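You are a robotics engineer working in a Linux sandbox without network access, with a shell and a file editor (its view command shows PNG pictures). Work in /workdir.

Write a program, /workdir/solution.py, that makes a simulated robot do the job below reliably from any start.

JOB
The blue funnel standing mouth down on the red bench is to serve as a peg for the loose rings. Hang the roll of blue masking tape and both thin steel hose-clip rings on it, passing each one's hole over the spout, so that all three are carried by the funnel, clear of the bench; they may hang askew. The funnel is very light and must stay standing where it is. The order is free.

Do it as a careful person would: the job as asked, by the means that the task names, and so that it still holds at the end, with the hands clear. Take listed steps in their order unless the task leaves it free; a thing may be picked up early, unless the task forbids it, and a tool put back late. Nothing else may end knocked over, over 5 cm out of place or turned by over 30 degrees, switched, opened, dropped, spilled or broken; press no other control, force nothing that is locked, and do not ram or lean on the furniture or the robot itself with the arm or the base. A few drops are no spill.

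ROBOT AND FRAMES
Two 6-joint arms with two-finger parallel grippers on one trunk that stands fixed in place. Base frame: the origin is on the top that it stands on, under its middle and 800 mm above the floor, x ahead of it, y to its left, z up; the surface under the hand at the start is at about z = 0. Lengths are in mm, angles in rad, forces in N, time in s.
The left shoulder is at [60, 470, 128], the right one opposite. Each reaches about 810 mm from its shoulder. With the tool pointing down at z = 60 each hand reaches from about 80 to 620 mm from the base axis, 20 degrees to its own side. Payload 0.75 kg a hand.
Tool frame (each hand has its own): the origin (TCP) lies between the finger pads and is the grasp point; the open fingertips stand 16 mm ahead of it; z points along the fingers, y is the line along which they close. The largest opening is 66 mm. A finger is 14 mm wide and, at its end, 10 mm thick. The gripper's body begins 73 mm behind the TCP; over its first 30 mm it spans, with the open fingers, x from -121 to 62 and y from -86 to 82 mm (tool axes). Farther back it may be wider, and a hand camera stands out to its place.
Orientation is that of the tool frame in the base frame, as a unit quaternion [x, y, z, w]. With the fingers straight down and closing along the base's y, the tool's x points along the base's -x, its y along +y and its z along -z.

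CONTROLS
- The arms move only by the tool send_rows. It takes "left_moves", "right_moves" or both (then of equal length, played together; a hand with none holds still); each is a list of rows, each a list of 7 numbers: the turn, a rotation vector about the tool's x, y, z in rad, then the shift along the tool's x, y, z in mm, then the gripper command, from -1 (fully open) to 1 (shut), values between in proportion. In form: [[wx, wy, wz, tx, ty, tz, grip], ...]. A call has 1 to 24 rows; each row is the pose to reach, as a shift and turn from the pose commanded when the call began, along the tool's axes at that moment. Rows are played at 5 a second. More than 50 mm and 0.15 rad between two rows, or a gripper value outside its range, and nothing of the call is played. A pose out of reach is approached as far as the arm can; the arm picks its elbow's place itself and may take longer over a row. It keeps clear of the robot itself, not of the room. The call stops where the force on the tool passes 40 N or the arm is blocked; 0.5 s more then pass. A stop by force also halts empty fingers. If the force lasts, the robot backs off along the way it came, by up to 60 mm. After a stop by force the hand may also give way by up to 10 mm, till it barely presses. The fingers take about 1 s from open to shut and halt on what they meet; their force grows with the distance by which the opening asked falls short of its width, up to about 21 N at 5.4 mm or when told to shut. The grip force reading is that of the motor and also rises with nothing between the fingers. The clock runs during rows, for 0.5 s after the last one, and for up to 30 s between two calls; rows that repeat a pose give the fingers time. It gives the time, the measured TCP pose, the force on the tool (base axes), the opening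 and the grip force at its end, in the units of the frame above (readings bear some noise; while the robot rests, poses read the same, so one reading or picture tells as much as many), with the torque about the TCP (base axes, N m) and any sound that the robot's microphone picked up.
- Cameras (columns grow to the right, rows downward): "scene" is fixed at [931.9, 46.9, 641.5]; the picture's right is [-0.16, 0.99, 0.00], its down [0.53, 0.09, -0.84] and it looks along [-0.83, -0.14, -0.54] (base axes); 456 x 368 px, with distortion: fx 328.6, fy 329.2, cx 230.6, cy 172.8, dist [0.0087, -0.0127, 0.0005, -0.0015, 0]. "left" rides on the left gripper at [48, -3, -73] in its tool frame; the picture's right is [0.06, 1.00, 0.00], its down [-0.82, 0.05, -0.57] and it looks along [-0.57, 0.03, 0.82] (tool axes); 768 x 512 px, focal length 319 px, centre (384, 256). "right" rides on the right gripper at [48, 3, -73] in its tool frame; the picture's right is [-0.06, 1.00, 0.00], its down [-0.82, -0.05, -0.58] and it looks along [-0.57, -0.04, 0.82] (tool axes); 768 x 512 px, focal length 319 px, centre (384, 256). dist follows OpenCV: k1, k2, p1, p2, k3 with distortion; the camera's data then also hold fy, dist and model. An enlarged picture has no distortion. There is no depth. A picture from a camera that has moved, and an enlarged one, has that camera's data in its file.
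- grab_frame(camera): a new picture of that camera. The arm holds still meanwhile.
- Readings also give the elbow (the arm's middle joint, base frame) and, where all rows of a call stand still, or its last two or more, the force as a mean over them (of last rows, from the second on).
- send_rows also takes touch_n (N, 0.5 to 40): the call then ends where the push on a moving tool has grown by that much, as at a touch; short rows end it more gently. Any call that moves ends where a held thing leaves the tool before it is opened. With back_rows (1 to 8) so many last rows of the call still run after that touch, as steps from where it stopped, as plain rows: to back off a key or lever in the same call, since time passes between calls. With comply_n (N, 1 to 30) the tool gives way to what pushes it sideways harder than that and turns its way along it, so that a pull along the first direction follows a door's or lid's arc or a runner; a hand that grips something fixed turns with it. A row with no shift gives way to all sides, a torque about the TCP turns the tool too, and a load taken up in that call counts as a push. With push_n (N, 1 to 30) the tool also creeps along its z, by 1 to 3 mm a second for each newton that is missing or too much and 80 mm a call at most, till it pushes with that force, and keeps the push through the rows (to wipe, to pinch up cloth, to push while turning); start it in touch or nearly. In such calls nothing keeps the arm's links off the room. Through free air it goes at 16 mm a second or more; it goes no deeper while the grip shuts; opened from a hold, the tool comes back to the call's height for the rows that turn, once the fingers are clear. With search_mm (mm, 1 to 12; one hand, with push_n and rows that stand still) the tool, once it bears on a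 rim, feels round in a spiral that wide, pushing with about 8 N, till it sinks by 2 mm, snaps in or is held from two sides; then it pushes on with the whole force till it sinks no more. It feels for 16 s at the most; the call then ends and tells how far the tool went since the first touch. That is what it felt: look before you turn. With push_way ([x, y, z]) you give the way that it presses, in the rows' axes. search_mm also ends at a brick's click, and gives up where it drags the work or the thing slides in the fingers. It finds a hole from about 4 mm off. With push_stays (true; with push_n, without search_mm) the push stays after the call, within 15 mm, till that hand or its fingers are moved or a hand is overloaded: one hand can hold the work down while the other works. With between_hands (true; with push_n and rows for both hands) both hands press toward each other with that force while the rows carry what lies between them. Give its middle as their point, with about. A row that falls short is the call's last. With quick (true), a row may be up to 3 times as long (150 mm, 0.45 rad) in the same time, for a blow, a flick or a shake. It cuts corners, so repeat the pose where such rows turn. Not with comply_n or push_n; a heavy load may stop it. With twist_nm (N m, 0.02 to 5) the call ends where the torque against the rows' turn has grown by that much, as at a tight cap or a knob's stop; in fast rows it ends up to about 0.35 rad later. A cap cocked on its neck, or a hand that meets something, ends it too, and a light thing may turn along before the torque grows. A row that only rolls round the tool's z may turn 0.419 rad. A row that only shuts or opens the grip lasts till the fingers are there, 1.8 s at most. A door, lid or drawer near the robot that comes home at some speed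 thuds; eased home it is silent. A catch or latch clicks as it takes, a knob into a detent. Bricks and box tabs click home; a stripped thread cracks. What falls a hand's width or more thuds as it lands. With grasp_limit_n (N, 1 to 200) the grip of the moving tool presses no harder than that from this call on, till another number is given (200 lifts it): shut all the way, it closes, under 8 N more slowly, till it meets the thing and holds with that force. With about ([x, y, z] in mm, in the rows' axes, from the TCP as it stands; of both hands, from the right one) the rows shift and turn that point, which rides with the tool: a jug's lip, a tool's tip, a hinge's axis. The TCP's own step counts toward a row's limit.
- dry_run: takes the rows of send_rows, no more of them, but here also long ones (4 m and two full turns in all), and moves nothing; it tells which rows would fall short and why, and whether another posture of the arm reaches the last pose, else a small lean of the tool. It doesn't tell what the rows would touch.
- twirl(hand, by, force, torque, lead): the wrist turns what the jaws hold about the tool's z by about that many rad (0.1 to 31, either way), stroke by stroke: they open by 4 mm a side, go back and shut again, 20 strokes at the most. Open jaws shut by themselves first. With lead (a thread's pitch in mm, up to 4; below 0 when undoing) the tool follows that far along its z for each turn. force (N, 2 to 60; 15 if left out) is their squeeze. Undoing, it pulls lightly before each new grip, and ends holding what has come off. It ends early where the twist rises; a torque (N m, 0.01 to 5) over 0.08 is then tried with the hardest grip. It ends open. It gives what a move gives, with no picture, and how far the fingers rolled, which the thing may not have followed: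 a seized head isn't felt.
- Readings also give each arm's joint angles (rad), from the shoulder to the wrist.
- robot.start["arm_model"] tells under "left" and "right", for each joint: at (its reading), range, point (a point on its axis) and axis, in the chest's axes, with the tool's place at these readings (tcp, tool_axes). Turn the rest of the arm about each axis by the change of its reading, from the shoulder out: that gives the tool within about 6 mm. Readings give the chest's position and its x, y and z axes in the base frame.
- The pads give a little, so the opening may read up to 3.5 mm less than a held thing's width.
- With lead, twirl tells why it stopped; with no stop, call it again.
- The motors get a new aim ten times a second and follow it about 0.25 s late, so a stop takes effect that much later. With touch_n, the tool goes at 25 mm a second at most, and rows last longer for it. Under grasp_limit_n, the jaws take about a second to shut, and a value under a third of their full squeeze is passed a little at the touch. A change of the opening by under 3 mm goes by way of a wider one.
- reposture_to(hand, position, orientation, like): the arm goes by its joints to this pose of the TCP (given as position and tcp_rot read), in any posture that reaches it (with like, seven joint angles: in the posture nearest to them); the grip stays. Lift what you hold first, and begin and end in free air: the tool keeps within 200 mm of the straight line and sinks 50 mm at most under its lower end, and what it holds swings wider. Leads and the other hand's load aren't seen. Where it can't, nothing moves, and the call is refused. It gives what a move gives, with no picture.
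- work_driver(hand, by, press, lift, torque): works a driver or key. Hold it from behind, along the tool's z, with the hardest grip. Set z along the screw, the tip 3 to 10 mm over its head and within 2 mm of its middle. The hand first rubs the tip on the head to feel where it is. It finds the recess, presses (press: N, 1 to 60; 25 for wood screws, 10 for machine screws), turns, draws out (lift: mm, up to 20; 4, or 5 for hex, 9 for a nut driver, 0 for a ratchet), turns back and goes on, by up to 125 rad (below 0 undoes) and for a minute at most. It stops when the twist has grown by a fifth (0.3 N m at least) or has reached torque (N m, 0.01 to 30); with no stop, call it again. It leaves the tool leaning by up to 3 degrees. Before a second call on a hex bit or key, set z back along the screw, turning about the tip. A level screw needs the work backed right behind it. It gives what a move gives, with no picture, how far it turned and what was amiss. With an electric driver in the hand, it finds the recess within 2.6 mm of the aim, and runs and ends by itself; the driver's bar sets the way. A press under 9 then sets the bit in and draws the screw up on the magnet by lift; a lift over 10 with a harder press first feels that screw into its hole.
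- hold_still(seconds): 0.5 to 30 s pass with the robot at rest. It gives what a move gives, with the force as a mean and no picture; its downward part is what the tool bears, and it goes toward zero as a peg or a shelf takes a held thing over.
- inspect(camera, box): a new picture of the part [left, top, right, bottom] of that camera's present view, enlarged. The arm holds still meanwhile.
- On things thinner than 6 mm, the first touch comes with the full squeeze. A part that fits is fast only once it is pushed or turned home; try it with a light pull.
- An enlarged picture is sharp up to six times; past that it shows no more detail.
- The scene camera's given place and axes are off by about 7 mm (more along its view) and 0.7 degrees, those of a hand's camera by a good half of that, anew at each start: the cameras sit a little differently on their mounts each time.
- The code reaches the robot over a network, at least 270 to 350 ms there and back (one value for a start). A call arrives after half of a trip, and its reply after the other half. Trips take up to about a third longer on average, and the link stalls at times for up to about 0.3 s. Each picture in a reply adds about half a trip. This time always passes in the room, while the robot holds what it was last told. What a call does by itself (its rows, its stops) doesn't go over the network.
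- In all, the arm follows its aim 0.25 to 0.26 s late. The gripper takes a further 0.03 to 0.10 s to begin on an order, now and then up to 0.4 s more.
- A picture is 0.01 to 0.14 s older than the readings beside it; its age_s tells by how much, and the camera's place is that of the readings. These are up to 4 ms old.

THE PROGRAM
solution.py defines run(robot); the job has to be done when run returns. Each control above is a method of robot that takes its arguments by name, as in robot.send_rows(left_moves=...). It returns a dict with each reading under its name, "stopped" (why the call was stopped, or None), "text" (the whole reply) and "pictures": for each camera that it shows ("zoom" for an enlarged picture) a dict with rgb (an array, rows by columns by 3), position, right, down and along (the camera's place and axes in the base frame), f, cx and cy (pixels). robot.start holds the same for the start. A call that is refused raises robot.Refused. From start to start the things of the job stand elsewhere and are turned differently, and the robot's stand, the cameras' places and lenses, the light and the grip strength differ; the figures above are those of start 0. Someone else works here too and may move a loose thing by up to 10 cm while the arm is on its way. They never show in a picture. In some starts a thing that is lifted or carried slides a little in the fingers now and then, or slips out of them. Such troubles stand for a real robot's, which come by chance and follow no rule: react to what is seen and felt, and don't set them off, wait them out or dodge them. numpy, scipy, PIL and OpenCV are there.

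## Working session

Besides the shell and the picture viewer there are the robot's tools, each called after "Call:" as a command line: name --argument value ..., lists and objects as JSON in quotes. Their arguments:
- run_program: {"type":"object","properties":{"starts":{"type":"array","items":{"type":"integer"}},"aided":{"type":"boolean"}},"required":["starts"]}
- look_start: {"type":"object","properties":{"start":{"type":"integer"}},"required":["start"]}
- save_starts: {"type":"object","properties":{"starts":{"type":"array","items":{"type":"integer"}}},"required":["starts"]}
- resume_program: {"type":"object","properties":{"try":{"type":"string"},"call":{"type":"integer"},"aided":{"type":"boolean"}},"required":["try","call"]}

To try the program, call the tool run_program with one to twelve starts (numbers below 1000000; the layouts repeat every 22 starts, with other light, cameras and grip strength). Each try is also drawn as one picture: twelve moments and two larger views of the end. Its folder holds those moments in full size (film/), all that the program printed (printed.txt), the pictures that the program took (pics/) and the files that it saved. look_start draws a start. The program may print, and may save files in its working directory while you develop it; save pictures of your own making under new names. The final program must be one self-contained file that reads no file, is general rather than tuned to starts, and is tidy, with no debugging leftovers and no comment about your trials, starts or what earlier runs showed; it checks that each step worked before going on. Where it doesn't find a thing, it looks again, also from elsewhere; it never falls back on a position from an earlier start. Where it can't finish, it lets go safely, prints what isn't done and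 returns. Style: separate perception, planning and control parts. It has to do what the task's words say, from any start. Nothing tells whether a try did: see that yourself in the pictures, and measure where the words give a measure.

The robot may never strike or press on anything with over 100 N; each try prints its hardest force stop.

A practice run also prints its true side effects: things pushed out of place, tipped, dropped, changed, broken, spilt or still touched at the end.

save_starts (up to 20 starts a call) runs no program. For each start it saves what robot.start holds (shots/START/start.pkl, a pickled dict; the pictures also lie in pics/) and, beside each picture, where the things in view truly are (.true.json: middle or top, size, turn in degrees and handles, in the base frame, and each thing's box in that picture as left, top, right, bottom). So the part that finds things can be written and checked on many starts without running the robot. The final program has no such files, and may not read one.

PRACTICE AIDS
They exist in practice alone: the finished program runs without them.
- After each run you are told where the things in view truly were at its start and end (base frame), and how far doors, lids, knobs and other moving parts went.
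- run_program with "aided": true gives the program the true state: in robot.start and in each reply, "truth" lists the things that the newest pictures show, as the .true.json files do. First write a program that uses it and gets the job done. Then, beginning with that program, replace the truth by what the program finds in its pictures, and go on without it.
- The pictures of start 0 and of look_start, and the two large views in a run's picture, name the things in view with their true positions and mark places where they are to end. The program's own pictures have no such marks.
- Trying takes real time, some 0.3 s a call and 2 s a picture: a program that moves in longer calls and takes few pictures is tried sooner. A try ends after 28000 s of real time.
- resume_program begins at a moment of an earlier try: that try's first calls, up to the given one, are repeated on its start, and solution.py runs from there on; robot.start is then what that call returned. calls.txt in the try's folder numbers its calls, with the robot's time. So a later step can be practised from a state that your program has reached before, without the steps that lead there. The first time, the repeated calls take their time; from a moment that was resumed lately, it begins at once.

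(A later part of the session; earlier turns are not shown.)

```bash
cd /workdir/dev; wc -l parts/*.py; cat parts/50_job.py
```

```text
  111 parts/10_basics.py
  424 parts/20_perception.py
  190 parts/25_finding.py
  403 parts/30_planning.py
  181 parts/40_control.py
  496 parts/50_job.py
 1805 total


# =============================================================================
# The job
# =============================================================================

ATTEMPTS = 10                        # for each ring
APPROACH = ((45, 40), (22, 15), (0, 12))   # stages: (distance short of the grasp, how far off the ring may be)


class Bench:
    """What is known of the things on the bench."""

    def __init__(self, shoulders):
        self.fixtures = fixtures(shoulders)
        self.clutter = ClutterMap()
        self.funnel = None           # the middle of its foot
        self.loose = {TAPE: [], CLIP: []}
        self.hung = {TAPE: 0, CLIP: 0}
        self.misled = []             # places where a ring that had been sighted was not found again
        self.losses = []             # places where a ring got out of the fingers

    @property
    def tip(self):
        return self.funnel + SPOUT_TOP * UP

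    def missing(self, kind):
        return kind.wanted - self.hung[kind]

    def note_spout(self, view, slack):
        """Places the funnel by its spout's tip, if that shows within slack of where it was."""
        tip, eye = find_spout(view, self.tip, slack), view.camera.place
        if tip is not None:
            self.funnel = (eye + (tip - eye) * (eye[2] - SPOUT_TOP) / (eye[2] - tip[2])) * FLAT
        return tip is not None

    def on_funnel(self, ring):
        return self.funnel is not None and level_distance(ring.place, self.funnel) < 55

    def believes(self, ring):
        """Each sighting that was not borne out calls for a clearer one at that place, and a ring
        can stand on its edge only near where it fell."""
        doubts = sum(level_distance(place, ring.place) < 40 for place in self.misled)
        least = min(0.65 + 0.1 * doubts, 0.85) if ring.tilted else min(0.42 + 0.04 * doubts, 0.5)
        possible = not ring.tilted or any(level_distance(place, ring.place) < 200 for place in self.losses)
        return possible and ring.support > least and not self.on_funnel(ring)

    def recall(self, kind, ring):
        """The known rings that are this one."""
        return [other for other in self.loose[kind] if level_distance(other.place, ring.place) < 40]

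    def forget(self, kind, ring):
        self.loose[kind] = [other for other in self.loose[kind] if other not in self.recall(kind, ring)]

    def remember(self, kind, ring):
        ring = best_of([ring, *self.recall(kind, ring)])
        self.forget(kind, ring)
        self.loose[kind].append(ring)

    def foreseen(self):
        """The bench as it will be with the tape and a clip on the funnel."""
        later = copy(self)
        later.loose, later.hung = {TAPE: [], CLIP: self.loose[CLIP]}, {TAPE: 1, CLIP: 1}
        return later

    def obstacles(self, place, radius):
        """All but the thing that stands at this place."""
        solids = [(self.funnel, FUNNEL, FIRM), (self.funnel, FUNNEL_TAB, 1.0)]
        solids += [(self.funnel, kind.hung_shape, FIRM) for kind, count in self.hung.items() if count]
        solids += [(ring.place * FLAT, ((kind.outer, 0.0), (kind.outer, kind.height)), FIRM if kind is TAPE else 2.0)
                   for kind, rings in self.loose.items() for ring in rings]
        solids = [solid for solid in solids if level_distance(solid[0], place) > 20]
        return Obstacles(self.fixtures + solids, self.clutter, place, radius)


class Job:
    """Hangs the rings one after the other; after any setback it lets go and starts that ring anew."""

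    def __init__(self, robot):
        self.hands = [Hand(robot, side) for side in ("left", "right")]
        self.hand = self.hands[0]
        self.bench = Bench([hand.shoulder for hand in self.hands])
        self.finders = [(kind, kind.find) for kind in (TAPE, CLIP)]
        self.hold = None             # the ring in the fingers
        self.taken_from = None       # the tool's pose when it took that ring
        self.count_due = False       # whether a ring may have come onto the funnel since it was inspected
        self.shallow_holds = 0       # how many rings were laid down again for being held by their edge
        self.failed = []             # (place, yaw) of the grasps that did not get their ring

    # ---- searching ----------------------------------------------------------

    def look_closely(self, kind, ring, slack):
        """The ring in an enlarged picture, if it is within slack of where it was."""
        find = find_standing_clips if ring.tilted else kind.find
        found = find(self.hand.look(ring.place, kind.outer + slack + 10), ring.place, slack)
        return best_of(other for other in found if level_distance(other.place, ring.place) < slack)

    def scan(self):
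        """Notes what the hand sees from where it is; doubtful rings get a closer look."""
        bench, view = self.bench, self.hand.look()
        bench.clutter.add(view)
        funnel = find_funnel(view, view.bench_point(), 300)
        if funnel:
            bench.funnel = funnel.place * FLAT
        elif bench.funnel is not None:
            bench.note_spout(view, 40)
        for kind, find in (finder for finder in self.finders if bench.missing(finder[0])):
            for ring in find(view, view.bench_point(), 260):
                if ring.support < 0.65 and not bench.on_funnel(ring) and not bench.recall(kind, ring):
                    ring = self.look_closely(kind, ring, 15)
                if ring and bench.believes(ring):
                    bench.remember(kind, ring)
        return view

    def survey(self, lookouts, enough=lambda: False):
        hand, views = self.hand, []
        for lookout in lookouts:
            if not enough():
                hand.travel(station(hand.shoulder, *lookout))
                views.append(self.scan())
        return views

    def use(self, hand):
        """Works with this hand from now on. At its first use it surveys its side of the bench."""
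        if hand is not self.hand:
            self.park()
            self.hand = hand
        if hand.mount_error is None:
            hand.mount_error = mount_error(self.survey(LOOKOUTS)[::-1], hand.pose, hand.opening)

    def hands_in_turn(self):
        return sorted(self.hands, key=lambda hand: hand is not self.hand)

    def search(self, enough):
        """Looks from here, then from all lookouts of both hands, until enough() holds."""
        if not enough():
            self.scan()
        for hand in self.hands_in_turn():
            if not enough():
                surveyed = hand.mount_error is not None
                self.use(hand)
                self.survey(LOOKOUTS[::-1] * surveyed + MORE_LOOKOUTS, enough)
        return enough()

    def widen_search(self, kind):
        """From now on, looks also for clips that have come to rest on their edge; tells whether that is new."""
        new = kind is CLIP and bool(self.bench.losses) and (CLIP, find_standing_clips) not in self.finders
        if new:
            self.finders.append((CLIP, find_standing_clips))
        return new

    def funnel_views(self):
        """Pictures from above that show the spout, taken one by one as they are asked for."""
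        bench = self.bench
        for hand in self.hands_in_turn():
            for pose in overlooks(hand.shoulder, bench.tip):
                self.use(hand)
                hand.travel(pose)
                view = hand.look(bench.tip - 50 * UP, 80)
                if bench.note_spout(view, 40):
                    yield view
                else:
                    bench.note_spout(hand.look(), 130)

    def inspect_funnel(self, kind):
        """Tells whether one more ring of this kind hangs round the spout."""
        bench, count = self.bench, None
        heights = seat_height(kind.hole) + kind.height * np.arange(kind.wanted)
        self.count_due = False
        for view in self.funnel_views():
            count = count_hung(view, kind.hung_outlines, bench.funnel, kind.hole, heights, bench.hung[kind] + 1)
            if count > bench.hung[kind]:
                bench.hung[kind] = count
                return True
        if count is None:
            raise Setback("the funnel is not seen standing")
        return False

    # ---- picking ------------------------------------------------------------

    def grasps(self, hand, kind, ring):
        """As (cost, grasp); those like one that failed at this place cost more."""
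        yaws = [yaw for place, yaw in self.failed if level_distance(place, ring.place) < 30]
        ranked = rank_grasps(hand.shoulder, kind, ring, self.bench.obstacles(ring.place * FLAT, kind.outer))
        return [(cost + sum(3 * crowding(abs(np.sin(grasp.yaw - yaw)), 0.7) for yaw in yaws), grasp)
                for cost, grasp in ranked]

    def choose_hand(self, kind, ring):
        def cost(hand):
            if not overlooks(hand.shoulder, self.bench.tip):
                return np.inf
            return min((cost for cost, _ in self.grasps(hand, kind, ring)), default=1e3) + 1.2 * (hand is not self.hand)

        return min(self.hands, key=cost)

    def choose_grasp(self, kind, ring, near=None):
        """The best grasp that the arm can reach; once at the ring, preferably one near the last."""
        hand = self.hand
        ranked = self.grasps(hand, kind, levelled(hand.pose, ring) if near else ring)
        if near:
            ranked = [(cost + 0.3 * abs(wrap(grasp.yaw - near.yaw)), grasp) for cost, grasp in ranked]
        for grasp in cheapest(ranked)[:30]:
            goal = grasp.aim(hand.pose, ring) if near else grasp.pose(ring.place * FLAT)
            room = hand.room_at(goal.shifted(2 * UP), hand.way_to(backed_off(goal, HOVER)), np.arange(-12.0, 17.0, 2.0))
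            if np.isfinite(room):
                return replace(grasp, room=room)
        raise Setback(f"there is no way to take the {kind.name}")

    def look_again(self, kind, ring, slack):
        seen = self.look_closely(kind, ring, slack)
        if seen is None:
            self.bench.misled.append(ring.place)
            raise Setback(f"the {kind.name} is not where it was")
        return seen

    def look_with_funnel(self, kind, ring):
        """Finds the ring and the funnel from one pose, so that the gap between them is known well."""
        hand, bench = self.hand, self.bench
        for pose in overlooks(hand.shoulder, (ring.place + bench.tip) / 2):
            hand.travel(pose)
            seen = bench.note_spout(hand.look(), 40) and self.look_closely(kind, ring, 40)
            if seen:
                bench.funnel = trued(hand.pose, seen, bench.tip) * FLAT
                return levelled(hand.pose, seen)
        return ring

    def hover_over(self, kind, ring):
        """Takes the hand to where its approach begins; gives the grasp, and the ring as seen from there."""
        hand, bench = self.hand, self.bench
        by_funnel = level_distance(ring.place, bench.funnel) < 160
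        if by_funnel:
            ring = self.look_with_funnel(kind, ring)
        grasp = self.choose_grasp(kind, ring)
        hand.travel(backed_off(grasp.pose(ring.place * FLAT), HOVER))
        bench.clutter.add(hand.look())
        seen = self.look_again(kind, ring, 32 if by_funnel else 50)
        if by_funnel:                # the arm's error in this posture shifts both alike
            bench.funnel = bench.funnel + (levelled(hand.pose, seen).place - ring.place) * FLAT
        grasp = self.choose_grasp(kind, seen, near=grasp)
        hand.set_opening(kind.opening)
        hover = grasp.stage(hand.shoulder, grasp.aim(hand.pose, seen), HOVER)
        if (separation(hand.pose, hover) > [50, 0.4]).any():
            hand.travel(hover)
        else:
            hand.move(hover)
        return grasp, seen

    def approach(self, grasp, ring):
        """Comes down round the ring in stages, aiming anew from a picture at each; gives the ring."""
        hand, kind = self.hand, grasp.kind
        for back, slack in APPROACH:
            ring = self.look_again(kind, ring, slack)
            hand.move(grasp.stage(hand.shoulder, grasp.aim(hand.pose, ring), back), step=15, tolerance=2.5 + back / 10)
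        for _ in range(2):
            ring = self.look_again(kind, ring, 12)
            goal = grasp.aim(hand.pose, ring)
            if separation(hand.pose, goal)[0] < 3.5 or hand.pressing and grasp.can_close(hand.pose, ring):
                break
            if grasp.room < ARM_LAG + 4:
                hand.edge_in(goal)
            else:
                hand.move(goal.shifted(4 * UP * hand.pressing), tolerance=2.5)
        if not grasp.can_close(hand.pose, ring):
            raise Setback(f"the fingers do not get round the {kind.name}")
        hand.ease_off()
        return ring

    def pick(self, kind, ring):
        """Takes the ring off the bench, and checks how it is held."""
        self.use(self.choose_hand(kind, ring))
        hand = self.hand
        self.bench.forget(kind, ring)
        grasp, ring = self.hover_over(kind, ring)
        self.failed.append((ring.place, grasp.yaw))
        ring = self.approach(grasp, ring)
        held = hand.pose.inverse() @ ring.pose
        self.taken_from = hand.pose
        self.hold = Hold(kind, held.shifted([0.0, grasp.offset - held.place[1], 0.0]))
        hand.set_opening(kind.widths[0] - 4)
        hand.move(toward(hand.shoulder, backed_off(hand.pose, 35), min(grasp.room - 15, 0)), step=10)
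        self.check_hold()
        self.failed.pop()
        if self.hold.bite < 3 and self.shallow_holds < 2:
            self.shallow_holds += 1
            raise Setback(f"the {kind.name} is held only by its edge")

    def tip_over(self, clip):
        """Lays a clip that stands on its edge flat, with a stroke of the shut fingers."""
        self.use(self.choose_hand(CLIP, clip))
        hand, bench = self.hand, self.bench
        bench.forget(CLIP, clip)
        strokes = cheapest(rank_strokes(hand.shoulder, clip, bench.obstacles(clip.place * FLAT, CLIP.outer)))
        if not strokes:
            raise Setback("there is no way to tip the standing clip over")
        hand.travel(backed_off(strokes[0][0], HOVER))
        shift = (self.look_again(CLIP, clip, 50).place - clip.place) * FLAT
        bench.misled.append(clip.place)
        hand.set_opening(0.0)
        for pose in (backed_off(strokes[0][0], 45), *strokes[0]):
            hand.move(pose.shifted(shift), step=8)
        self.let_go()

    def holds_something(self):
        return self.hold is not None and self.hold.kind.widths[0] < self.hand.opening < self.hold.kind.widths[1]

    def check_hold(self, view=None):
        """Measures how the ring sits in the fingers now."""
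        hand, kind = self.hand, self.hold.kind
        if not self.holds_something():
            raise Setback(f"the {kind.name} is not in the fingers")
        view = view or hand.look(hand.pose.to_base(self.hold.middle), kind.outer + 15)
        ring = find_held(view, kind.circles, hand.pose @ self.hold.pinch, hand.pose @ self.hold.ring)
        if ring is None:
            raise Setback(f"the {kind.name} is not seen in the fingers")
        self.hold = Hold(kind, hand.pose.inverse() @ ring.pose)

    # ---- hanging ------------------------------------------------------------

    def release_depth(self):
        """How far under the spout's tip the held ring's middle is to be let go."""
        kind = self.hold.kind
        return SPOUT_TOP - seat_height(kind.hole) - kind.height / 2 - kind.drop - CLIP_HEIGHT * self.bench.hung[CLIP]

    def choose_carry(self):
        hand, bench = self.hand, self.bench
        obstacles = bench.obstacles(bench.funnel, TAPE_OUTER + 20)
        for axes in cheapest(rank_carries(hand.shoulder, self.hold, bench.tip, self.release_depth(), obstacles))[:15]:
            high, low = (self.hold.tool_for(axes, bench.tip + rise * UP) for rise in (60, -self.release_depth()))
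            if all(hand.reachable(hand.way_to(high), [low])):
                return axes
        raise Setback(f"the {self.hold.kind.name} cannot be brought over the spout as it is held")

    def carry_to_spout(self):
        """Takes the ring to where the spout's tip shows below it; gives the tool's axes."""
        hand, bench, misses = self.hand, self.bench, 0
        for _ in range(5):
            axes = self.choose_carry()
            planned = self.hold.askew(axes)
            offset = vantages(hand.lens, self.hold, hand.opening, axes, 50 + self.hold.kind.height / 2, 28)[misses]
            hand.travel(self.hold.tool_for(axes, bench.tip + offset), step=30)
            view = hand.look()
            self.check_hold(view)
            if not bench.note_spout(view, 130 if misses else 50):
                misses += 1
            elif self.hold.askew(axes) < planned + 0.15:
                return axes
        raise Setback("the spout is not seen")

    def check_ring_and_spout(self, tip, slack):
        """Measures both in one picture; gives the tip, or None where it does not show."""
        hand = self.hand
        middle = hand.pose.to_base(self.hold.middle)
        view = hand.look(middle, max(self.hold.kind.outer + 20, level_distance(middle, tip) + slack + 10))
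        self.check_hold(view)
        seen = find_spout(view, tip, slack)
        return seen if seen is not None and abs(seen[2] - SPOUT_TOP) < 15 else None

    def close_in(self, axes, tip):
        """Brings the ring close over the tip, to where that shows, and measures both; gives the tip."""
        hand, kind = self.hand, self.hold.kind
        for choice in range(4):
            height = kind.height / 2 + kind.outer * np.sin(self.hold.askew(axes)) + 14
            offset = vantages(hand.lens, self.hold, hand.opening, axes, height, 18)[choice]
            hand.come_down(self.hold.tool_for(axes, tip + offset), step=12, tolerance=4)
            seen = self.check_ring_and_spout(tip, 20)
            if seen is not None:
                hand.come_down(self.hold.tool_for(axes, seen + (height - 6) * UP), step=8, tolerance=2.5)
                return seen
        raise Setback("the spout is not where it was")

    def hang(self):
        """Passes the held ring over the spout, lowers it nearly to its seat and lets it go."""
        hand, kind = self.hand, self.hold.kind
        axes = self.carry_to_spout()
        self.count_due = True
        tip = self.close_in(axes, self.bench.tip)
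        hand.move(self.hold.tool_for(axes, tip - (kind.height / 2 + 4) * UP), step=10, tolerance=2.5)
        if hand.pressing:
            raise Setback(f"the {kind.name} meets something on its way over the spout")
        seen = self.check_ring_and_spout(tip, 10)
        tip = tip if seen is None else seen
        if level_distance(hand.pose.to_base(self.hold.middle), tip) > kind.hole - FUNNEL[-1][0]:
            raise Setback(f"the {kind.name} is not round the spout")
        hand.move(self.hold.tool_for(axes, tip - self.release_depth() * UP), step=8)
        self.let_go()

    # ---- letting go ---------------------------------------------------------

    def let_go(self):
        hand = self.hand
        if self.hold:
            hand.set_opening(max(self.hold.kind.letting_go, hand.opening + 6))
            self.hold = None
        hand.rise()
        hand.set_opening(MAX_OPENING)

    def put_down(self):
        """Lays the held ring on a clear spot, and lets it go."""
        hand, hold = self.hand, self.hold
        near = self.taken_from.to_base(hold.middle) * FLAT
        ranked = rank_rests(hand.shoulder, hold, near, self.bench.obstacles(near, hold.kind.outer))
        rest = cheapest(ranked + [(1e3, self.taken_from)])[0]
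        hand.travel(backed_off(rest, HOVER), step=30)
        hand.move(backed_off(rest, 30), step=15)
        hand.move(rest, step=10)
        self.bench.remember(hold.kind, Sighting(upright(rest.to_base(hold.middle) * FLAT), 0.5))
        self.count_due = False
        self.let_go()

    def recover(self):
        """Leaves the hand empty, open and high, whatever it was doing."""
        if self.hold and not self.holds_something():
            self.bench.losses.append(self.hand.pose.place)
        for _ in range(3):
            try:
                return self.put_down() if self.holds_something() else self.let_go()
            except Setback as setback:
                print(f"While letting go: {setback}.")
        return self.let_go()

    def park(self):
        self.hand.travel(station(self.hand.shoulder, *PARKING))

    # ---- the whole job ------------------------------------------------------

    def urgency(self, ring):
        """Rings near the funnel come first, while it is slimmer; those that gave trouble come last."""
        failures = sum(level_distance(place, ring.place) < 30 for place, _ in self.failed)
        return level_distance(ring.place, self.bench.funnel) + 200 * (failures - ring.support)

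    def hang_next(self, kind):
        """One attempt at hanging a ring of this kind; False if none is missing or to be found."""
        bench = self.bench
        if self.count_due:
            self.inspect_funnel(kind)
        if not bench.missing(kind):
            return False
        if not self.search(lambda: bench.loose[kind]):
            return self.inspect_funnel(kind) or self.widen_search(kind)
        ring = min(bench.loose[kind], key=self.urgency)
        if ring.tilted:
            self.tip_over(ring)
            return True
        self.pick(kind, ring)
        self.hang()
        if not self.inspect_funnel(kind):
            raise Setback(f"the {kind.name} is not seen on the funnel")
        return True

    def hemmed_in(self, ring):
        """Whether this clip would be much harder to take with the other rings on the funnel."""
        now, later = (min(cost for hand in self.hands for cost, _ in
                          rank_grasps(hand.shoulder, CLIP, ring, bench.obstacles(ring.place * FLAT, CLIP.outer)))
                      for bench in (self.bench, self.bench.foreseen()))
        return later > now + 3

    def free_next(self):
        """One attempt at moving a hemmed-in clip to a clear spot; False if there is none."""
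        loose = self.bench.loose
        self.search(lambda: len(loose[CLIP]) >= CLIP.wanted)
        ring = next(filter(self.hemmed_in, loose[CLIP]), None)
        if ring:
            self.pick(CLIP, ring)
            self.put_down()
        return ring is not None

    def repeat(self, attempt, times):
        """Makes the attempt again and again, till it tells that there is nothing left for it."""
        for _ in range(times):
            try:
                if not attempt():
                    break
            except Setback as setback:
                print(f"Trying again: {setback}.")
                self.recover()

    def run(self):
        bench = self.bench
        try:
            self.use(self.hand)
            if self.search(lambda: bench.funnel is not None):
                self.repeat(self.free_next, ATTEMPTS)
                for kind in (TAPE, CLIP):
                    self.repeat(partial(self.hang_next, kind), ATTEMPTS * kind.wanted)
            else:
                print("The funnel was not found.")
            self.park()
        except Setback as setback:
            print(f"Giving up: {setback}.")
        for kind in bench.hung:
            state = "Not done" if bench.missing(kind) else "Done"
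            print(f"{state}: {kind.name}, {bench.hung[kind]} of {kind.wanted} seen hanging on the funnel.")


def run(robot):
    Job(robot).run()
```

```bash
cd /workdir; cat dev/parts/10_basics.py; cat dev/parts/30_planning.py
```

```text
"""Hangs a roll of tape and two hose clips on the spout of an upturned funnel.

The file has five parts: geometry, perception, planning, control and the job.
Lengths are in mm and angles in rad, in the base frame unless said otherwise.
"""
import re
from copy import copy
from dataclasses import dataclass, replace
from functools import partial
from itertools import product
from operator import attrgetter, itemgetter
from typing import Callable

import cv2
import numpy as np
from scipy.optimize import least_squares
from scipy.spatial.transform import Rotation

# =============================================================================
# Geometry
# =============================================================================

UP = np.array([0.0, 0.0, 1.0])
FLAT = np.array([1.0, 1.0, 0.0])
TOOL_DOWN = np.diag([-1.0, 1.0, -1.0])
MAX_OPENING = 66.0
FINGERTIP = 16.0                     # how far the fingertips stand ahead of the TCP

# Round things are given as (radius, height) profiles, from the foot up.
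FUNNEL = ((57.5, 0.0), (57.5, 6.0), (8.3, 71.5), (6.0, 125.0))
SPOUT_TOP = 125.0
SPOUT_BORE = 4.4
TAPE_OUTER, TAPE_CORE, TAPE_INNER, TAPE_HEIGHT = 56.0, 40.8, 38.0, 25.0
CLIP_RADIUS, CLIP_HEIGHT = 20.4, 9.0     # of the band; the radius is that of its top edge's middle
HOUSING_RADIUS, HOUSING_BULGE = 25.0, 10.0   # of the screw housing's middle; how far it stands out


def unit(vector):
    return vector / np.linalg.norm(vector, axis=-1, keepdims=True)


def turn(rotvec):
    return Rotation.from_rotvec(rotvec).as_matrix()


def rotvec_of(matrix):
    return Rotation.from_matrix(matrix).as_rotvec()


def wrap(angle):
    return (angle + np.pi) % (2 * np.pi) - np.pi


def heading(angle):
    """Level unit vector(s) at this angle from the base's x."""
    return np.stack([np.cos(angle), np.sin(angle), np.zeros_like(angle)], -1)


def bearing(vector):
    return float(np.arctan2(vector[1], vector[0]))


def level_distance(a, b):
    return float(np.hypot(a[0] - b[0], a[1] - b[1]))


def angle_between(a, b):
    return float(np.arccos(np.clip(unit(a) @ unit(b), -1.0, 1.0)))


def turn_between(a, b):
    """The smallest rotation that takes direction a to direction b."""
    normal = np.cross(a, b)
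    size = np.linalg.norm(normal)
    return turn(normal / size * np.arctan2(size, a @ b)) if size > 1e-9 else np.eye(3)


def seat_height(radius):
    """The height at which a level ring with a hole of this radius rests on the funnel."""
    return float(np.interp(radius, [FUNNEL[2][0], FUNNEL[1][0]], [FUNNEL[2][1], FUNNEL[1][1]]))


@dataclass(frozen=True)
class Pose:
    """A place and an orientation; the columns of axes are the frame's x, y and z."""
    place: np.ndarray
    axes: np.ndarray

    def to_base(self, points):
        return self.place + np.asarray(points) @ self.axes.T

    def to_local(self, points):
        return (np.asarray(points) - self.place) @ self.axes

    def shifted(self, shift):
        return Pose(self.place + shift, self.axes)

    def __matmul__(self, other):
        return Pose(self.to_base(other.place), self.axes @ other.axes)

    def inverse(self):
        return Pose(-self.place @ self.axes, self.axes.T)


def upright(place):
    return Pose(np.asarray(place, float), np.eye(3))


def tool_axes(yaw, pitch=0.0, roll=0.0):
    """Fingers down with the camera facing along yaw; a positive pitch swings them that way."""
    return turn([0, 0, yaw]) @ turn([0, -pitch, 0]) @ turn([roll, 0, 0]) @ TOOL_DOWN


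# =============================================================================
# Planning
# =============================================================================

# ---- the arm ----------------------------------------------------------------

UPPER_ARM, FOREARM, WRIST_TO_TCP = 305.9, 300.0, 200.0
TOOL_ON_WRIST = Pose(np.array([WRIST_TO_TCP, 0.0, 0.0]), turn([0.0, np.pi / 2, 0.0]))
TRAVEL_HEIGHT = 200.0                # of the TCP: a held ring then clears the spout
KNUCKLES = np.array([[0.0, -40.0, -46.0], [0.0, 40.0, -46.0]])   # in the tool frame
KEEP_OUT = 132.0                     # the robot keeps the knuckles' command this far from the waist's axis
ARM_LAG = 9.0                        # by which the tool stays short of its command there


def wrist_of(tool):
    return tool.to_base([0.0, 0.0, -WRIST_TO_TCP])


def joints_of(shoulder, tool):
    """Waist, shoulder, elbow, forearm roll, wrist bend and wrist roll, with the elbow up."""
    reach = wrist_of(tool) - shoulder
    span = np.linalg.norm(reach)
    lift, fold = np.arccos(np.clip([(span ** 2 + UPPER_ARM ** 2 - FOREARM ** 2) / (2 * span * UPPER_ARM),
                                    (span ** 2 - UPPER_ARM ** 2 - FOREARM ** 2) / (2 * UPPER_ARM * FOREARM)], -1, 1))
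    lift += np.arcsin(reach[2] / span)
    forearm = turn([0, 0, bearing(reach)]) @ turn([0, fold - lift, 0])
    wrist = Rotation.from_matrix(forearm.T @ tool.axes @ TOOL_ON_WRIST.axes.T).as_euler("XYX")
    return np.r_[bearing(reach), -lift, fold, wrist]


def frames_of(shoulder, joints):
    """The frames at the elbow, the wrist and the tool."""
    upper_arm = Pose(shoulder, turn([0, 0, joints[0]]) @ turn([0, joints[1], 0]))
    elbow = upper_arm @ Pose(np.array([UPPER_ARM, 0.0, 0.0]), turn([0, joints[2], 0]))
    wrist = elbow @ Pose(np.array([FOREARM, 0.0, 0.0]), Rotation.from_euler("XYX", joints[3:]).as_matrix())
    return elbow, wrist, wrist @ TOOL_ON_WRIST


def backed_off(tool, distance):
    return tool.shifted(-distance * tool.axes[:, 2])


def toward(shoulder, tool, distance):
    return tool.shifted(distance * unit((shoulder - tool.place) * FLAT))


def leaned(tool, angle):
    """The tool with its fingers swung about their tips by this much more pitch."""
    axes = tool.axes @ turn([0.0, -angle, 0.0])
    return Pose(tool.place + FINGERTIP * (tool.axes - axes)[:, 2], axes)


def raised(tool, height=TRAVEL_HEIGHT):
    return tool.shifted(max(height - tool.place[2], 0.0) * UP)


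# ---- paths ------------------------------------------------------------------

def separation(a, b):
    """The distance and the angle between two poses."""
    return np.array([np.linalg.norm(b.place - a.place), np.linalg.norm(rotvec_of(a.axes.T @ b.axes))])


def blend(a, b, share):
    return Pose(a.place + share * (b.place - a.place), a.axes @ turn(share * rotvec_of(a.axes.T @ b.axes)))


def eased(extent, step):
    """Shares of a move of this distance and angle at which to set rows: it starts and ends slowly."""
    count = int(np.ceil(1.5 * max(extent[0] / step, extent[1] / 0.12, 1e-3)))
    shares = np.linspace(0, 1, count + 1)[1:]
    return shares ** 2 * (3 - 2 * shares)


def straight(start, goal, step):
    return [blend(start, goal, share) for share in eased(separation(start, goal), step)]


def route(shoulder, start, goal, step):
    """Up to the travel height, over by the joints, and down."""
    first, last = joints_of(shoulder, raised(start)), joints_of(shoulder, raised(goal))

    def on_the_way(share):
        return raised(frames_of(shoulder, first + share * (last - first))[2])

    probes = [on_the_way(share) for share in np.linspace(0, 1, 7)]
    extent = sum(separation(a, b) for a, b in zip(probes, probes[1:]))
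    return (straight(start, raised(start), step) + [on_the_way(share) for share in eased(extent, step)]
            + straight(raised(goal), goal, step))


# Where a hand looks from: (radius, azimuth toward the other arm, height, yaw from that azimuth, pitch).
LOOKOUTS = ((220, 0.25, 240, 0.0, -0.5), (220, 0.9, 230, 0.0, -0.5), (220, 1.45, 230, 0.0, -0.5),
            (300, 1.35, 270, 0.0, -0.1), (370, 1.15, 270, -0.85, -0.1), (490, 1.25, 230, 0.0, 0.25))
MORE_LOOKOUTS = ((430, 0.85, 300, 0.0, 0.1), (380, 0.35, 310, 0.0, 0.0), (300, -0.3, 310, 0.0, -0.2),
                 (240, 0.55, 280, 0.5, -0.4), (240, 1.2, 260, -0.5, -0.4), (330, 1.7, 280, -0.5, -0.1))
PARKING = (280, 0.3, 300, 0.0, 0.0)


def station(shoulder, radius, azimuth, height, yaw, pitch):
    inward = -np.sign(shoulder[1])
    place = shoulder * FLAT + radius * heading(inward * azimuth) + height * UP
    return Pose(place, tool_axes(inward * (azimuth + yaw), pitch))


# ---- what is in the way -----------------------------------------------------

ARM_BASE = ((72.0, 0.0), (72.0, 78.0), (50.0, 82.0), (50.0, 160.0))
ARM_PLATE = ((106.0, 0.0), (106.0, 11.0))
MAST = ((50.0, 0.0), (50.0, 45.0), (40.0, 50.0), (40.0, 85.0), (22.0, 90.0), (22.0, 450.0))
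FUNNEL_TAB = ((78.0, 0.0), (78.0, 6.0))      # wherever round the foot it may point
FIRM = 20.0                                  # the weight of a solid that must not be touched


def gripper_points(opening):
    """Points on the surface of the fingers, the rail and the cameras, in the tool frame."""
    points = []
    for z, back, front, thickness in ((16, -3, 9, 3), (0, -8, 12, 10), (-20, -15, 14, 18),
                                      (-40, -24, 22, 26), (-60, -28, 29, 29)):
        points += product((back, front), np.outer((-1, 1), (opening / 2, opening / 2 + thickness)).flat, [z])
    points += product(np.linspace(-38, 30, 5), np.linspace(-84, 84, 12), [-74])
    points += product(np.linspace(-122, -52, 6), np.linspace(-24, 24, 4), [-95])
    points += product([-122], np.linspace(-24, 24, 4), (-110, -125, -140))
    points += product((45, 62), (-10, 10), [-79])
    return np.array(points, float)


def gap_to(points, foot, profile):
    """The least distance from the points to an upright round solid; zero inside it, 50 at most."""
    radii, heights = np.transpose(profile)
    levels = np.linspace(heights[0], heights[-1], int(np.ptp(heights) / 4) + 2)
    distances = np.hypot(*(points - foot)[:, :2].T)
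    near = distances < radii.max() + 50
    outside = np.maximum(distances[near, None] - np.interp(levels, heights, radii), 0)
    return np.hypot(outside, points[near, 2:] - levels).min(initial=50.0)


def crowding(gap, wanted):
    """A cost that grows from 0, at the gap wanted, to 1 at none."""
    return np.maximum(1 - gap / wanted, 0.0) ** 2


def base_room(shoulder, tool):
    """About how much nearer to the arm's own base the robot would let the tool come."""
    return min(level_distance(knuckle, shoulder) for knuckle in tool.to_base(KNUCKLES)) - KEEP_OUT


def posture_cost(shoulder, tool):
    """How awkward this pose of the tool is for the arm; infinite if out of its reach."""
    slack = UPPER_ARM + FOREARM - np.linalg.norm(wrist_of(tool) - shoulder)
    joints, room = joints_of(shoulder, tool), base_room(shoulder, tool)
    if slack < 10 or abs(joints[3]) > 1.2 or not 0.25 < joints[4] < 2.1 or abs(joints[5]) > 2.5:
        return np.inf
    elbow, wrist, _ = frames_of(shoulder, joints)
    if room < -12 or level_distance(wrist.place, shoulder) < 110:
        return np.inf
    mast_gap = gap_to(np.linspace(elbow.place, wrist.place, 12), np.zeros(3), np.add(MAST, (35.0, 0.0)))
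    return crowding(slack, 70) + 5 * crowding(room, 18) + FIRM * crowding(mast_gap, 40) + 0.08 * joints[5] ** 2


def fixtures(shoulders):
    """The robot's own fixed parts, as solids."""
    return [(np.zeros(3), MAST, FIRM)] + [(shoulder * FLAT, profile, weight) for shoulder in shoulders
                                          for profile, weight in ((ARM_BASE, FIRM), (ARM_PLATE, 1.0))]


class Obstacles:
    """What a hand has to keep clear of round a place: solids, as (foot, profile, weight), and clutter."""

    def __init__(self, solids, clutter, place, radius):
        self.solids = [solid for solid in solids if level_distance(solid[0], place) < 400]
        self.clutter_gaps = clutter.gaps(place, radius)

    def cost(self, points):
        """The clutter's height is not known: the higher a point is, the less likely it is met."""
        heights = points[:, 2]
        risk = (crowding(self.clutter_gaps(points), np.interp(heights, (10, 25), (15, 35)))
                * np.interp(heights, (10, 25, 70, 95, 200, 240), (0.4, 1, 1, 0.06, 0.04, 0)))
        gaps = [(gap_to(points, foot, profile), weight) for foot, profile, weight in self.solids]
        if any(gap < 4 and weight == FIRM for gap, weight in gaps):
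            return np.inf
        return 6 * risk.max() + 50 * risk.mean() + sum(weight * crowding(gap, 25) for gap, weight in gaps)


# ---- holding the rings ------------------------------------------------------

PAD = np.array([2.5, 0.0, 11.0])     # the part of the pads that takes a ring, in the tool frame
HOVER = 110.0                        # how far back along the fingers an approach begins
YAWS = np.linspace(-2.1, 2.1, 29)    # of the tool, from the way the arm points
PLUMB_PITCH = -0.37                  # at which the camera is straight above what it overlooks
PITCHES = (0.0, -0.15, 0.18, -0.3, 0.3, -0.42, 0.42, -0.55, 0.55, -0.68)


@dataclass(frozen=True)
class RingKind:
    """What is known of a kind of ring, and how it is held and hung."""
    name: str
    wanted: int
    find: Callable
    hung_outlines: Callable
    circles: tuple
    outer: float
    hole: float
    height: float
    pinch_offset: float              # from its middle to between the pads
    pinch_height: float              # from its foot to the middle of the pads
    leeway: float                    # how far to the front or back of the pads it may lie as they close
    widths: tuple                    # the least and the greatest opening that holding it gives
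    opening: float                   # with which the fingers come down round it
    letting_go: float                # the opening with which they leave it on the funnel
    lean: float                      # how far it leans when hung, for a finger to clear the spout
    nesting: float                   # how far off the funnel's axis it sits, for each rad that it leans
    drop: float                      # how far over its seat it is let go
    hung_shape: tuple                # the room that it may take up round the funnel's axis

    def middle(self, ring):
        return ring.to_base(self.height / 2 * UP)


TAPE = RingKind("roll of tape", 1, find_tapes, tape_outlines, TAPE_CIRCLES, TAPE_OUTER, TAPE_INNER, TAPE_HEIGHT,
                pinch_offset=47.0, pinch_height=15.0, leeway=12.0, widths=(13.0, 26.0), opening=46.0, letting_go=26.0,
                lean=0.14, nesting=41.0, drop=11.0, hung_shape=((63.0, 26.0), (63.0, 64.0)))
CLIP = RingKind("hose clip", 2, find_clips, hung_clip_outlines, CLIP_CIRCLES, 30.0, 20.0, CLIP_HEIGHT,
                pinch_offset=0.0, pinch_height=7.0, leeway=7.0, widths=(34.0, 56.0), opening=MAX_OPENING,
                letting_go=MAX_OPENING, lean=0.0, nesting=0.0, drop=20.0, hung_shape=((38.0, 55.0), (38.0, 88.0)))


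def trued(tool, ring, point):
    """Where a point seen from the tool lies without the hand's lean, which a level ring shows."""
    return tool.place + turn_between(ring.axis, UP) @ (point - tool.place)


def levelled(tool, ring):
    return replace(ring, pose=upright(trued(tool, ring, ring.place)))


@dataclass(frozen=True)
class Grasp:
    """A way to take a ring: the tool's yaw and pitch, and how far along its y the middle lies."""
    kind: RingKind
    yaw: float
    pitch: float
    offset: float
    room: float = np.inf             # how much nearer to the arm's base the tool could be commanded

    def pose(self, foot):
        axes = tool_axes(self.yaw, self.pitch)
        height = self.kind.pinch_height + 3 * abs(np.sin(self.pitch))
        pads = foot + height * UP - self.offset * axes[:, 1]
        return Pose(pads - axes @ PAD, axes)

    def aim(self, tool, ring):
        """The pose to be read at the grasp, for a ring as seen from the tool."""
        goal = self.pose(trued(tool, ring, ring.place))
        return Pose(goal.place, turn_between(UP, ring.axis) @ goal.axes)

    def stage(self, shoulder, goal, back):
        """The pose this far before the goal; by the arm's own base it keeps farther out."""
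        return toward(shoulder, backed_off(goal, back), min(self.room - ARM_LAG - min(back / 4, 6), 0))

    def can_close(self, tool, ring):
        """Whether the ring lies between the fingers well enough, with the tool where it is."""
        off = self.aim(tool, ring).place - tool.place
        return (abs(off @ heading(self.yaw)) < self.kind.leeway and abs(off @ tool.axes[:, 1]) < 9
                and -off[2] < 3 + self.kind.height / 4)


def approach_cost(shoulder, tool, points, obstacles):
    """The cost of bringing the tool, with these points on it, down to this pose along its fingers."""
    cost = max(posture_cost(shoulder, pose) for pose in (tool, raised(backed_off(tool, HOVER))))
    if np.isfinite(cost):
        cost += obstacles.cost(np.vstack([backed_off(tool, back).to_base(points) for back in (0, 25, 50, 80, HOVER)]))
    return cost


def rank_grasps(shoulder, kind, ring, obstacles):
    """The ways to take this ring off the bench, as (cost, grasp)."""
    foot, ranked = ring.place * FLAT, []
    points = gripper_points(kind.opening)
    sides = (-1.0, 1.0) if kind.pinch_offset else (0.0,)
    for yaw, pitch, side in product(bearing(foot - shoulder) + YAWS, PITCHES, sides):
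        across = 0.0 if ring.housing is None else ring.housing @ heading(yaw + np.pi / 2)
        bulge = np.clip((abs(across) - 0.5) / 0.3, 0, 1) * np.sign(across) * HOUSING_BULGE
        grasp = Grasp(kind, yaw, pitch, side * kind.pinch_offset - bulge / 2)
        cost = 2.5 * pitch ** 2 + min(abs(across) / 0.7, 1.0) ** 4
        ranked.append((cost + approach_cost(shoulder, grasp.pose(foot), points, obstacles), grasp))
    return ranked


def rank_strokes(shoulder, clip, obstacles):
    """Strokes of the shut fingers that tip over a clip standing on its edge, as (cost, (from, to))."""
    crown, points, ranked = clip.place * FLAT + 24 * UP, gripper_points(0.0), []
    for way, yaw, pitch in product((-1, 1), bearing(crown - shoulder) + YAWS[::2], PITCHES):
        axes = tool_axes(yaw, pitch)
        stroke = [Pose(crown + way * shift * clip.axis * FLAT - FINGERTIP * axes[:, 2], axes) for shift in (-36, 24)]
        cost = 2.5 * pitch ** 2 + sum(approach_cost(shoulder, tool, points, obstacles) for tool in stroke)
        ranked.append((cost, stroke))
    return ranked


@dataclass(frozen=True)
class Hold:
    """A ring in the fingers; its pose is in the tool frame."""
    kind: RingKind
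    ring: Pose

    @property
    def middle(self):
        return self.kind.middle(self.ring)

    @property
    def bite(self):
        """How far the fingertips reach past the ring's top."""
        return FINGERTIP - self.ring.to_base(self.kind.height * UP)[2]

    @property
    def pinch(self):
        """The frame, z up the fingers, where the line between the pads meets the ring's axis."""
        return Pose(PAD + [0.0, np.sign(self.ring.place[1]) * self.kind.pinch_offset, 0.0], TOOL_DOWN)

    def askew(self, axes):
        return angle_between(axes @ self.ring.axes[:, 2], UP)

    def tool_for(self, axes, point):
        """The pose of the tool that puts the ring round this point of the funnel's axis."""
        nested = point + self.kind.nesting * (axes @ self.ring.axes[:, 2]) * FLAT
        return Pose(nested - axes @ self.middle, axes)


def rank_carries(shoulder, hold, tip, depth, obstacles):
    """The tool's axes for lowering a held ring to this depth under the spout's tip, as (cost, axes)."""
    points, ranked = gripper_points(hold.kind.letting_go), []
    roll = hold.kind.lean * np.sign(hold.ring.place[1])
    for yaw, pitch in product(bearing(tip - shoulder) + YAWS, np.linspace(-0.7, 0.5, 13)):
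        axes, askew = tool_axes(yaw, pitch, roll), hold.askew(tool_axes(yaw, pitch))
        low, high = hold.tool_for(axes, tip - depth * UP), raised(hold.tool_for(axes, tip + 60 * UP))
        cost = max(posture_cost(shoulder, pose) for pose in (low, high)) if askew < 0.7 else np.inf
        if np.isfinite(cost):
            cost += 10 * askew ** 2 + 3 * max(pitch, 0) ** 2 + 0.5 * pitch ** 2
            ranked.append((cost + obstacles.cost(low.to_base(points)), axes))
    return ranked


def sight_margins(lens, hold, opening, points):
    """How far each of these points (tool frame) is from being hidden by the fingers or the held ring."""
    kind, pixels = hold.kind, np.clip(lens.project(points), 0, lens.size - 1).astype(int)
    shapes = [*ring_facets(lens, hold.ring, (kind.hole, kind.circles[0][0] + 1), kind.height),
              *lens.finger_wedges(upright(np.zeros(3)), opening)]
    margins = np.c_[distance_from(lens, shapes)[pixels[:, 1], pixels[:, 0]], pixels, lens.size - 1 - pixels]
    return margins.min(1) / [lens.scale_at(point) for point in points]


def vantages(lens, hold, opening, axes, height, margin):
    """Offsets of a held ring from the spout's tip, this high over it, that leave the tip in view
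    with about this margin; the best comes first, and no two are alike."""
    tool, offsets = hold.tool_for(axes, np.zeros(3)), plane_grid(np.zeros(2), 60, 4.0).reshape(-1, 3) + height * UP
    slants = np.arccos(unit(tool.to_base(lens.camera.place) + offsets)[:, 2])
    margins = sight_margins(lens, hold, opening, tool.to_local(-offsets))
    costs = slants + 0.008 * np.linalg.norm(offsets * FLAT, axis=1) + 3 * crowding(margins, margin)
    return peaks(-costs, offsets, -np.inf, 14, 5)


def overlooks(shoulder, point):
    """Poses in different yaws from which a hand has this point in view, the steepest view first."""
    sight, ranked = np.array([-15.0, 0.0, 90.0]), []
    for yaw in bearing(point - shoulder) + np.array([0.0, -1.4, 1.4]):
        poses = [raised(Pose(point - axes @ sight, axes)) for axes in (tool_axes(yaw, pitch) for pitch in PITCHES)]
        costs = [posture_cost(shoulder, pose) + 2 * (pitch - PLUMB_PITCH) ** 2 for pitch, pose in zip(PITCHES, poses)]
        ranked.append((min(costs), poses[np.argmin(costs)]))
    return cheapest(ranked)


def clear_spots(shoulder, kind, near, obstacles):
    """Places on the bench, the nearer the better, from which a ring would be easy to take again."""
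    spots = plane_grid(near, 264, 12.0).reshape(-1, 3)

    def distances(point):
        return np.linalg.norm((spots - point) * FLAT, axis=1)

    gaps = [distances(foot) - profile[0][0] - kind.outer for foot, profile, _ in obstacles.solids]
    costs = (0.002 * distances(near) + crowding(520 - distances(shoulder), 150) + 2 * crowding(np.min(gaps, 0), 90)
             + 6 * crowding(obstacles.clutter_gaps(spots) - kind.outer, 40))
    return peaks(-costs, spots, -np.inf, 40, 5)


def rank_rests(shoulder, hold, near, obstacles):
    """Poses for laying a held ring on a clear spot, as (cost, pose)."""
    rim = hold.ring.to_base(circle(hold.kind.outer, 0.0, full_turn(24))[0])
    points, ranked = np.vstack([gripper_points(hold.kind.opening), rim]), []
    for rank, spot in enumerate(clear_spots(shoulder, hold.kind, near, obstacles)):
        for yaw, pitch in product(bearing(spot - shoulder) + YAWS[::2], PITCHES):
            axes = tool_axes(yaw, pitch)
            tool = Pose(spot - axes @ hold.middle * FLAT + (8 - min(points @ axes[2])) * UP, axes)
            cost = 0.3 * rank + 8 * hold.askew(axes) ** 2
            ranked.append((cost + approach_cost(shoulder, tool, points, obstacles), tool))
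    return ranked


def cheapest(ranked):
    """The feasible choices among (cost, choice), cheapest first."""
    return [choice for cost, choice in sorted(ranked, key=itemgetter(0)) if np.isfinite(cost)]
```

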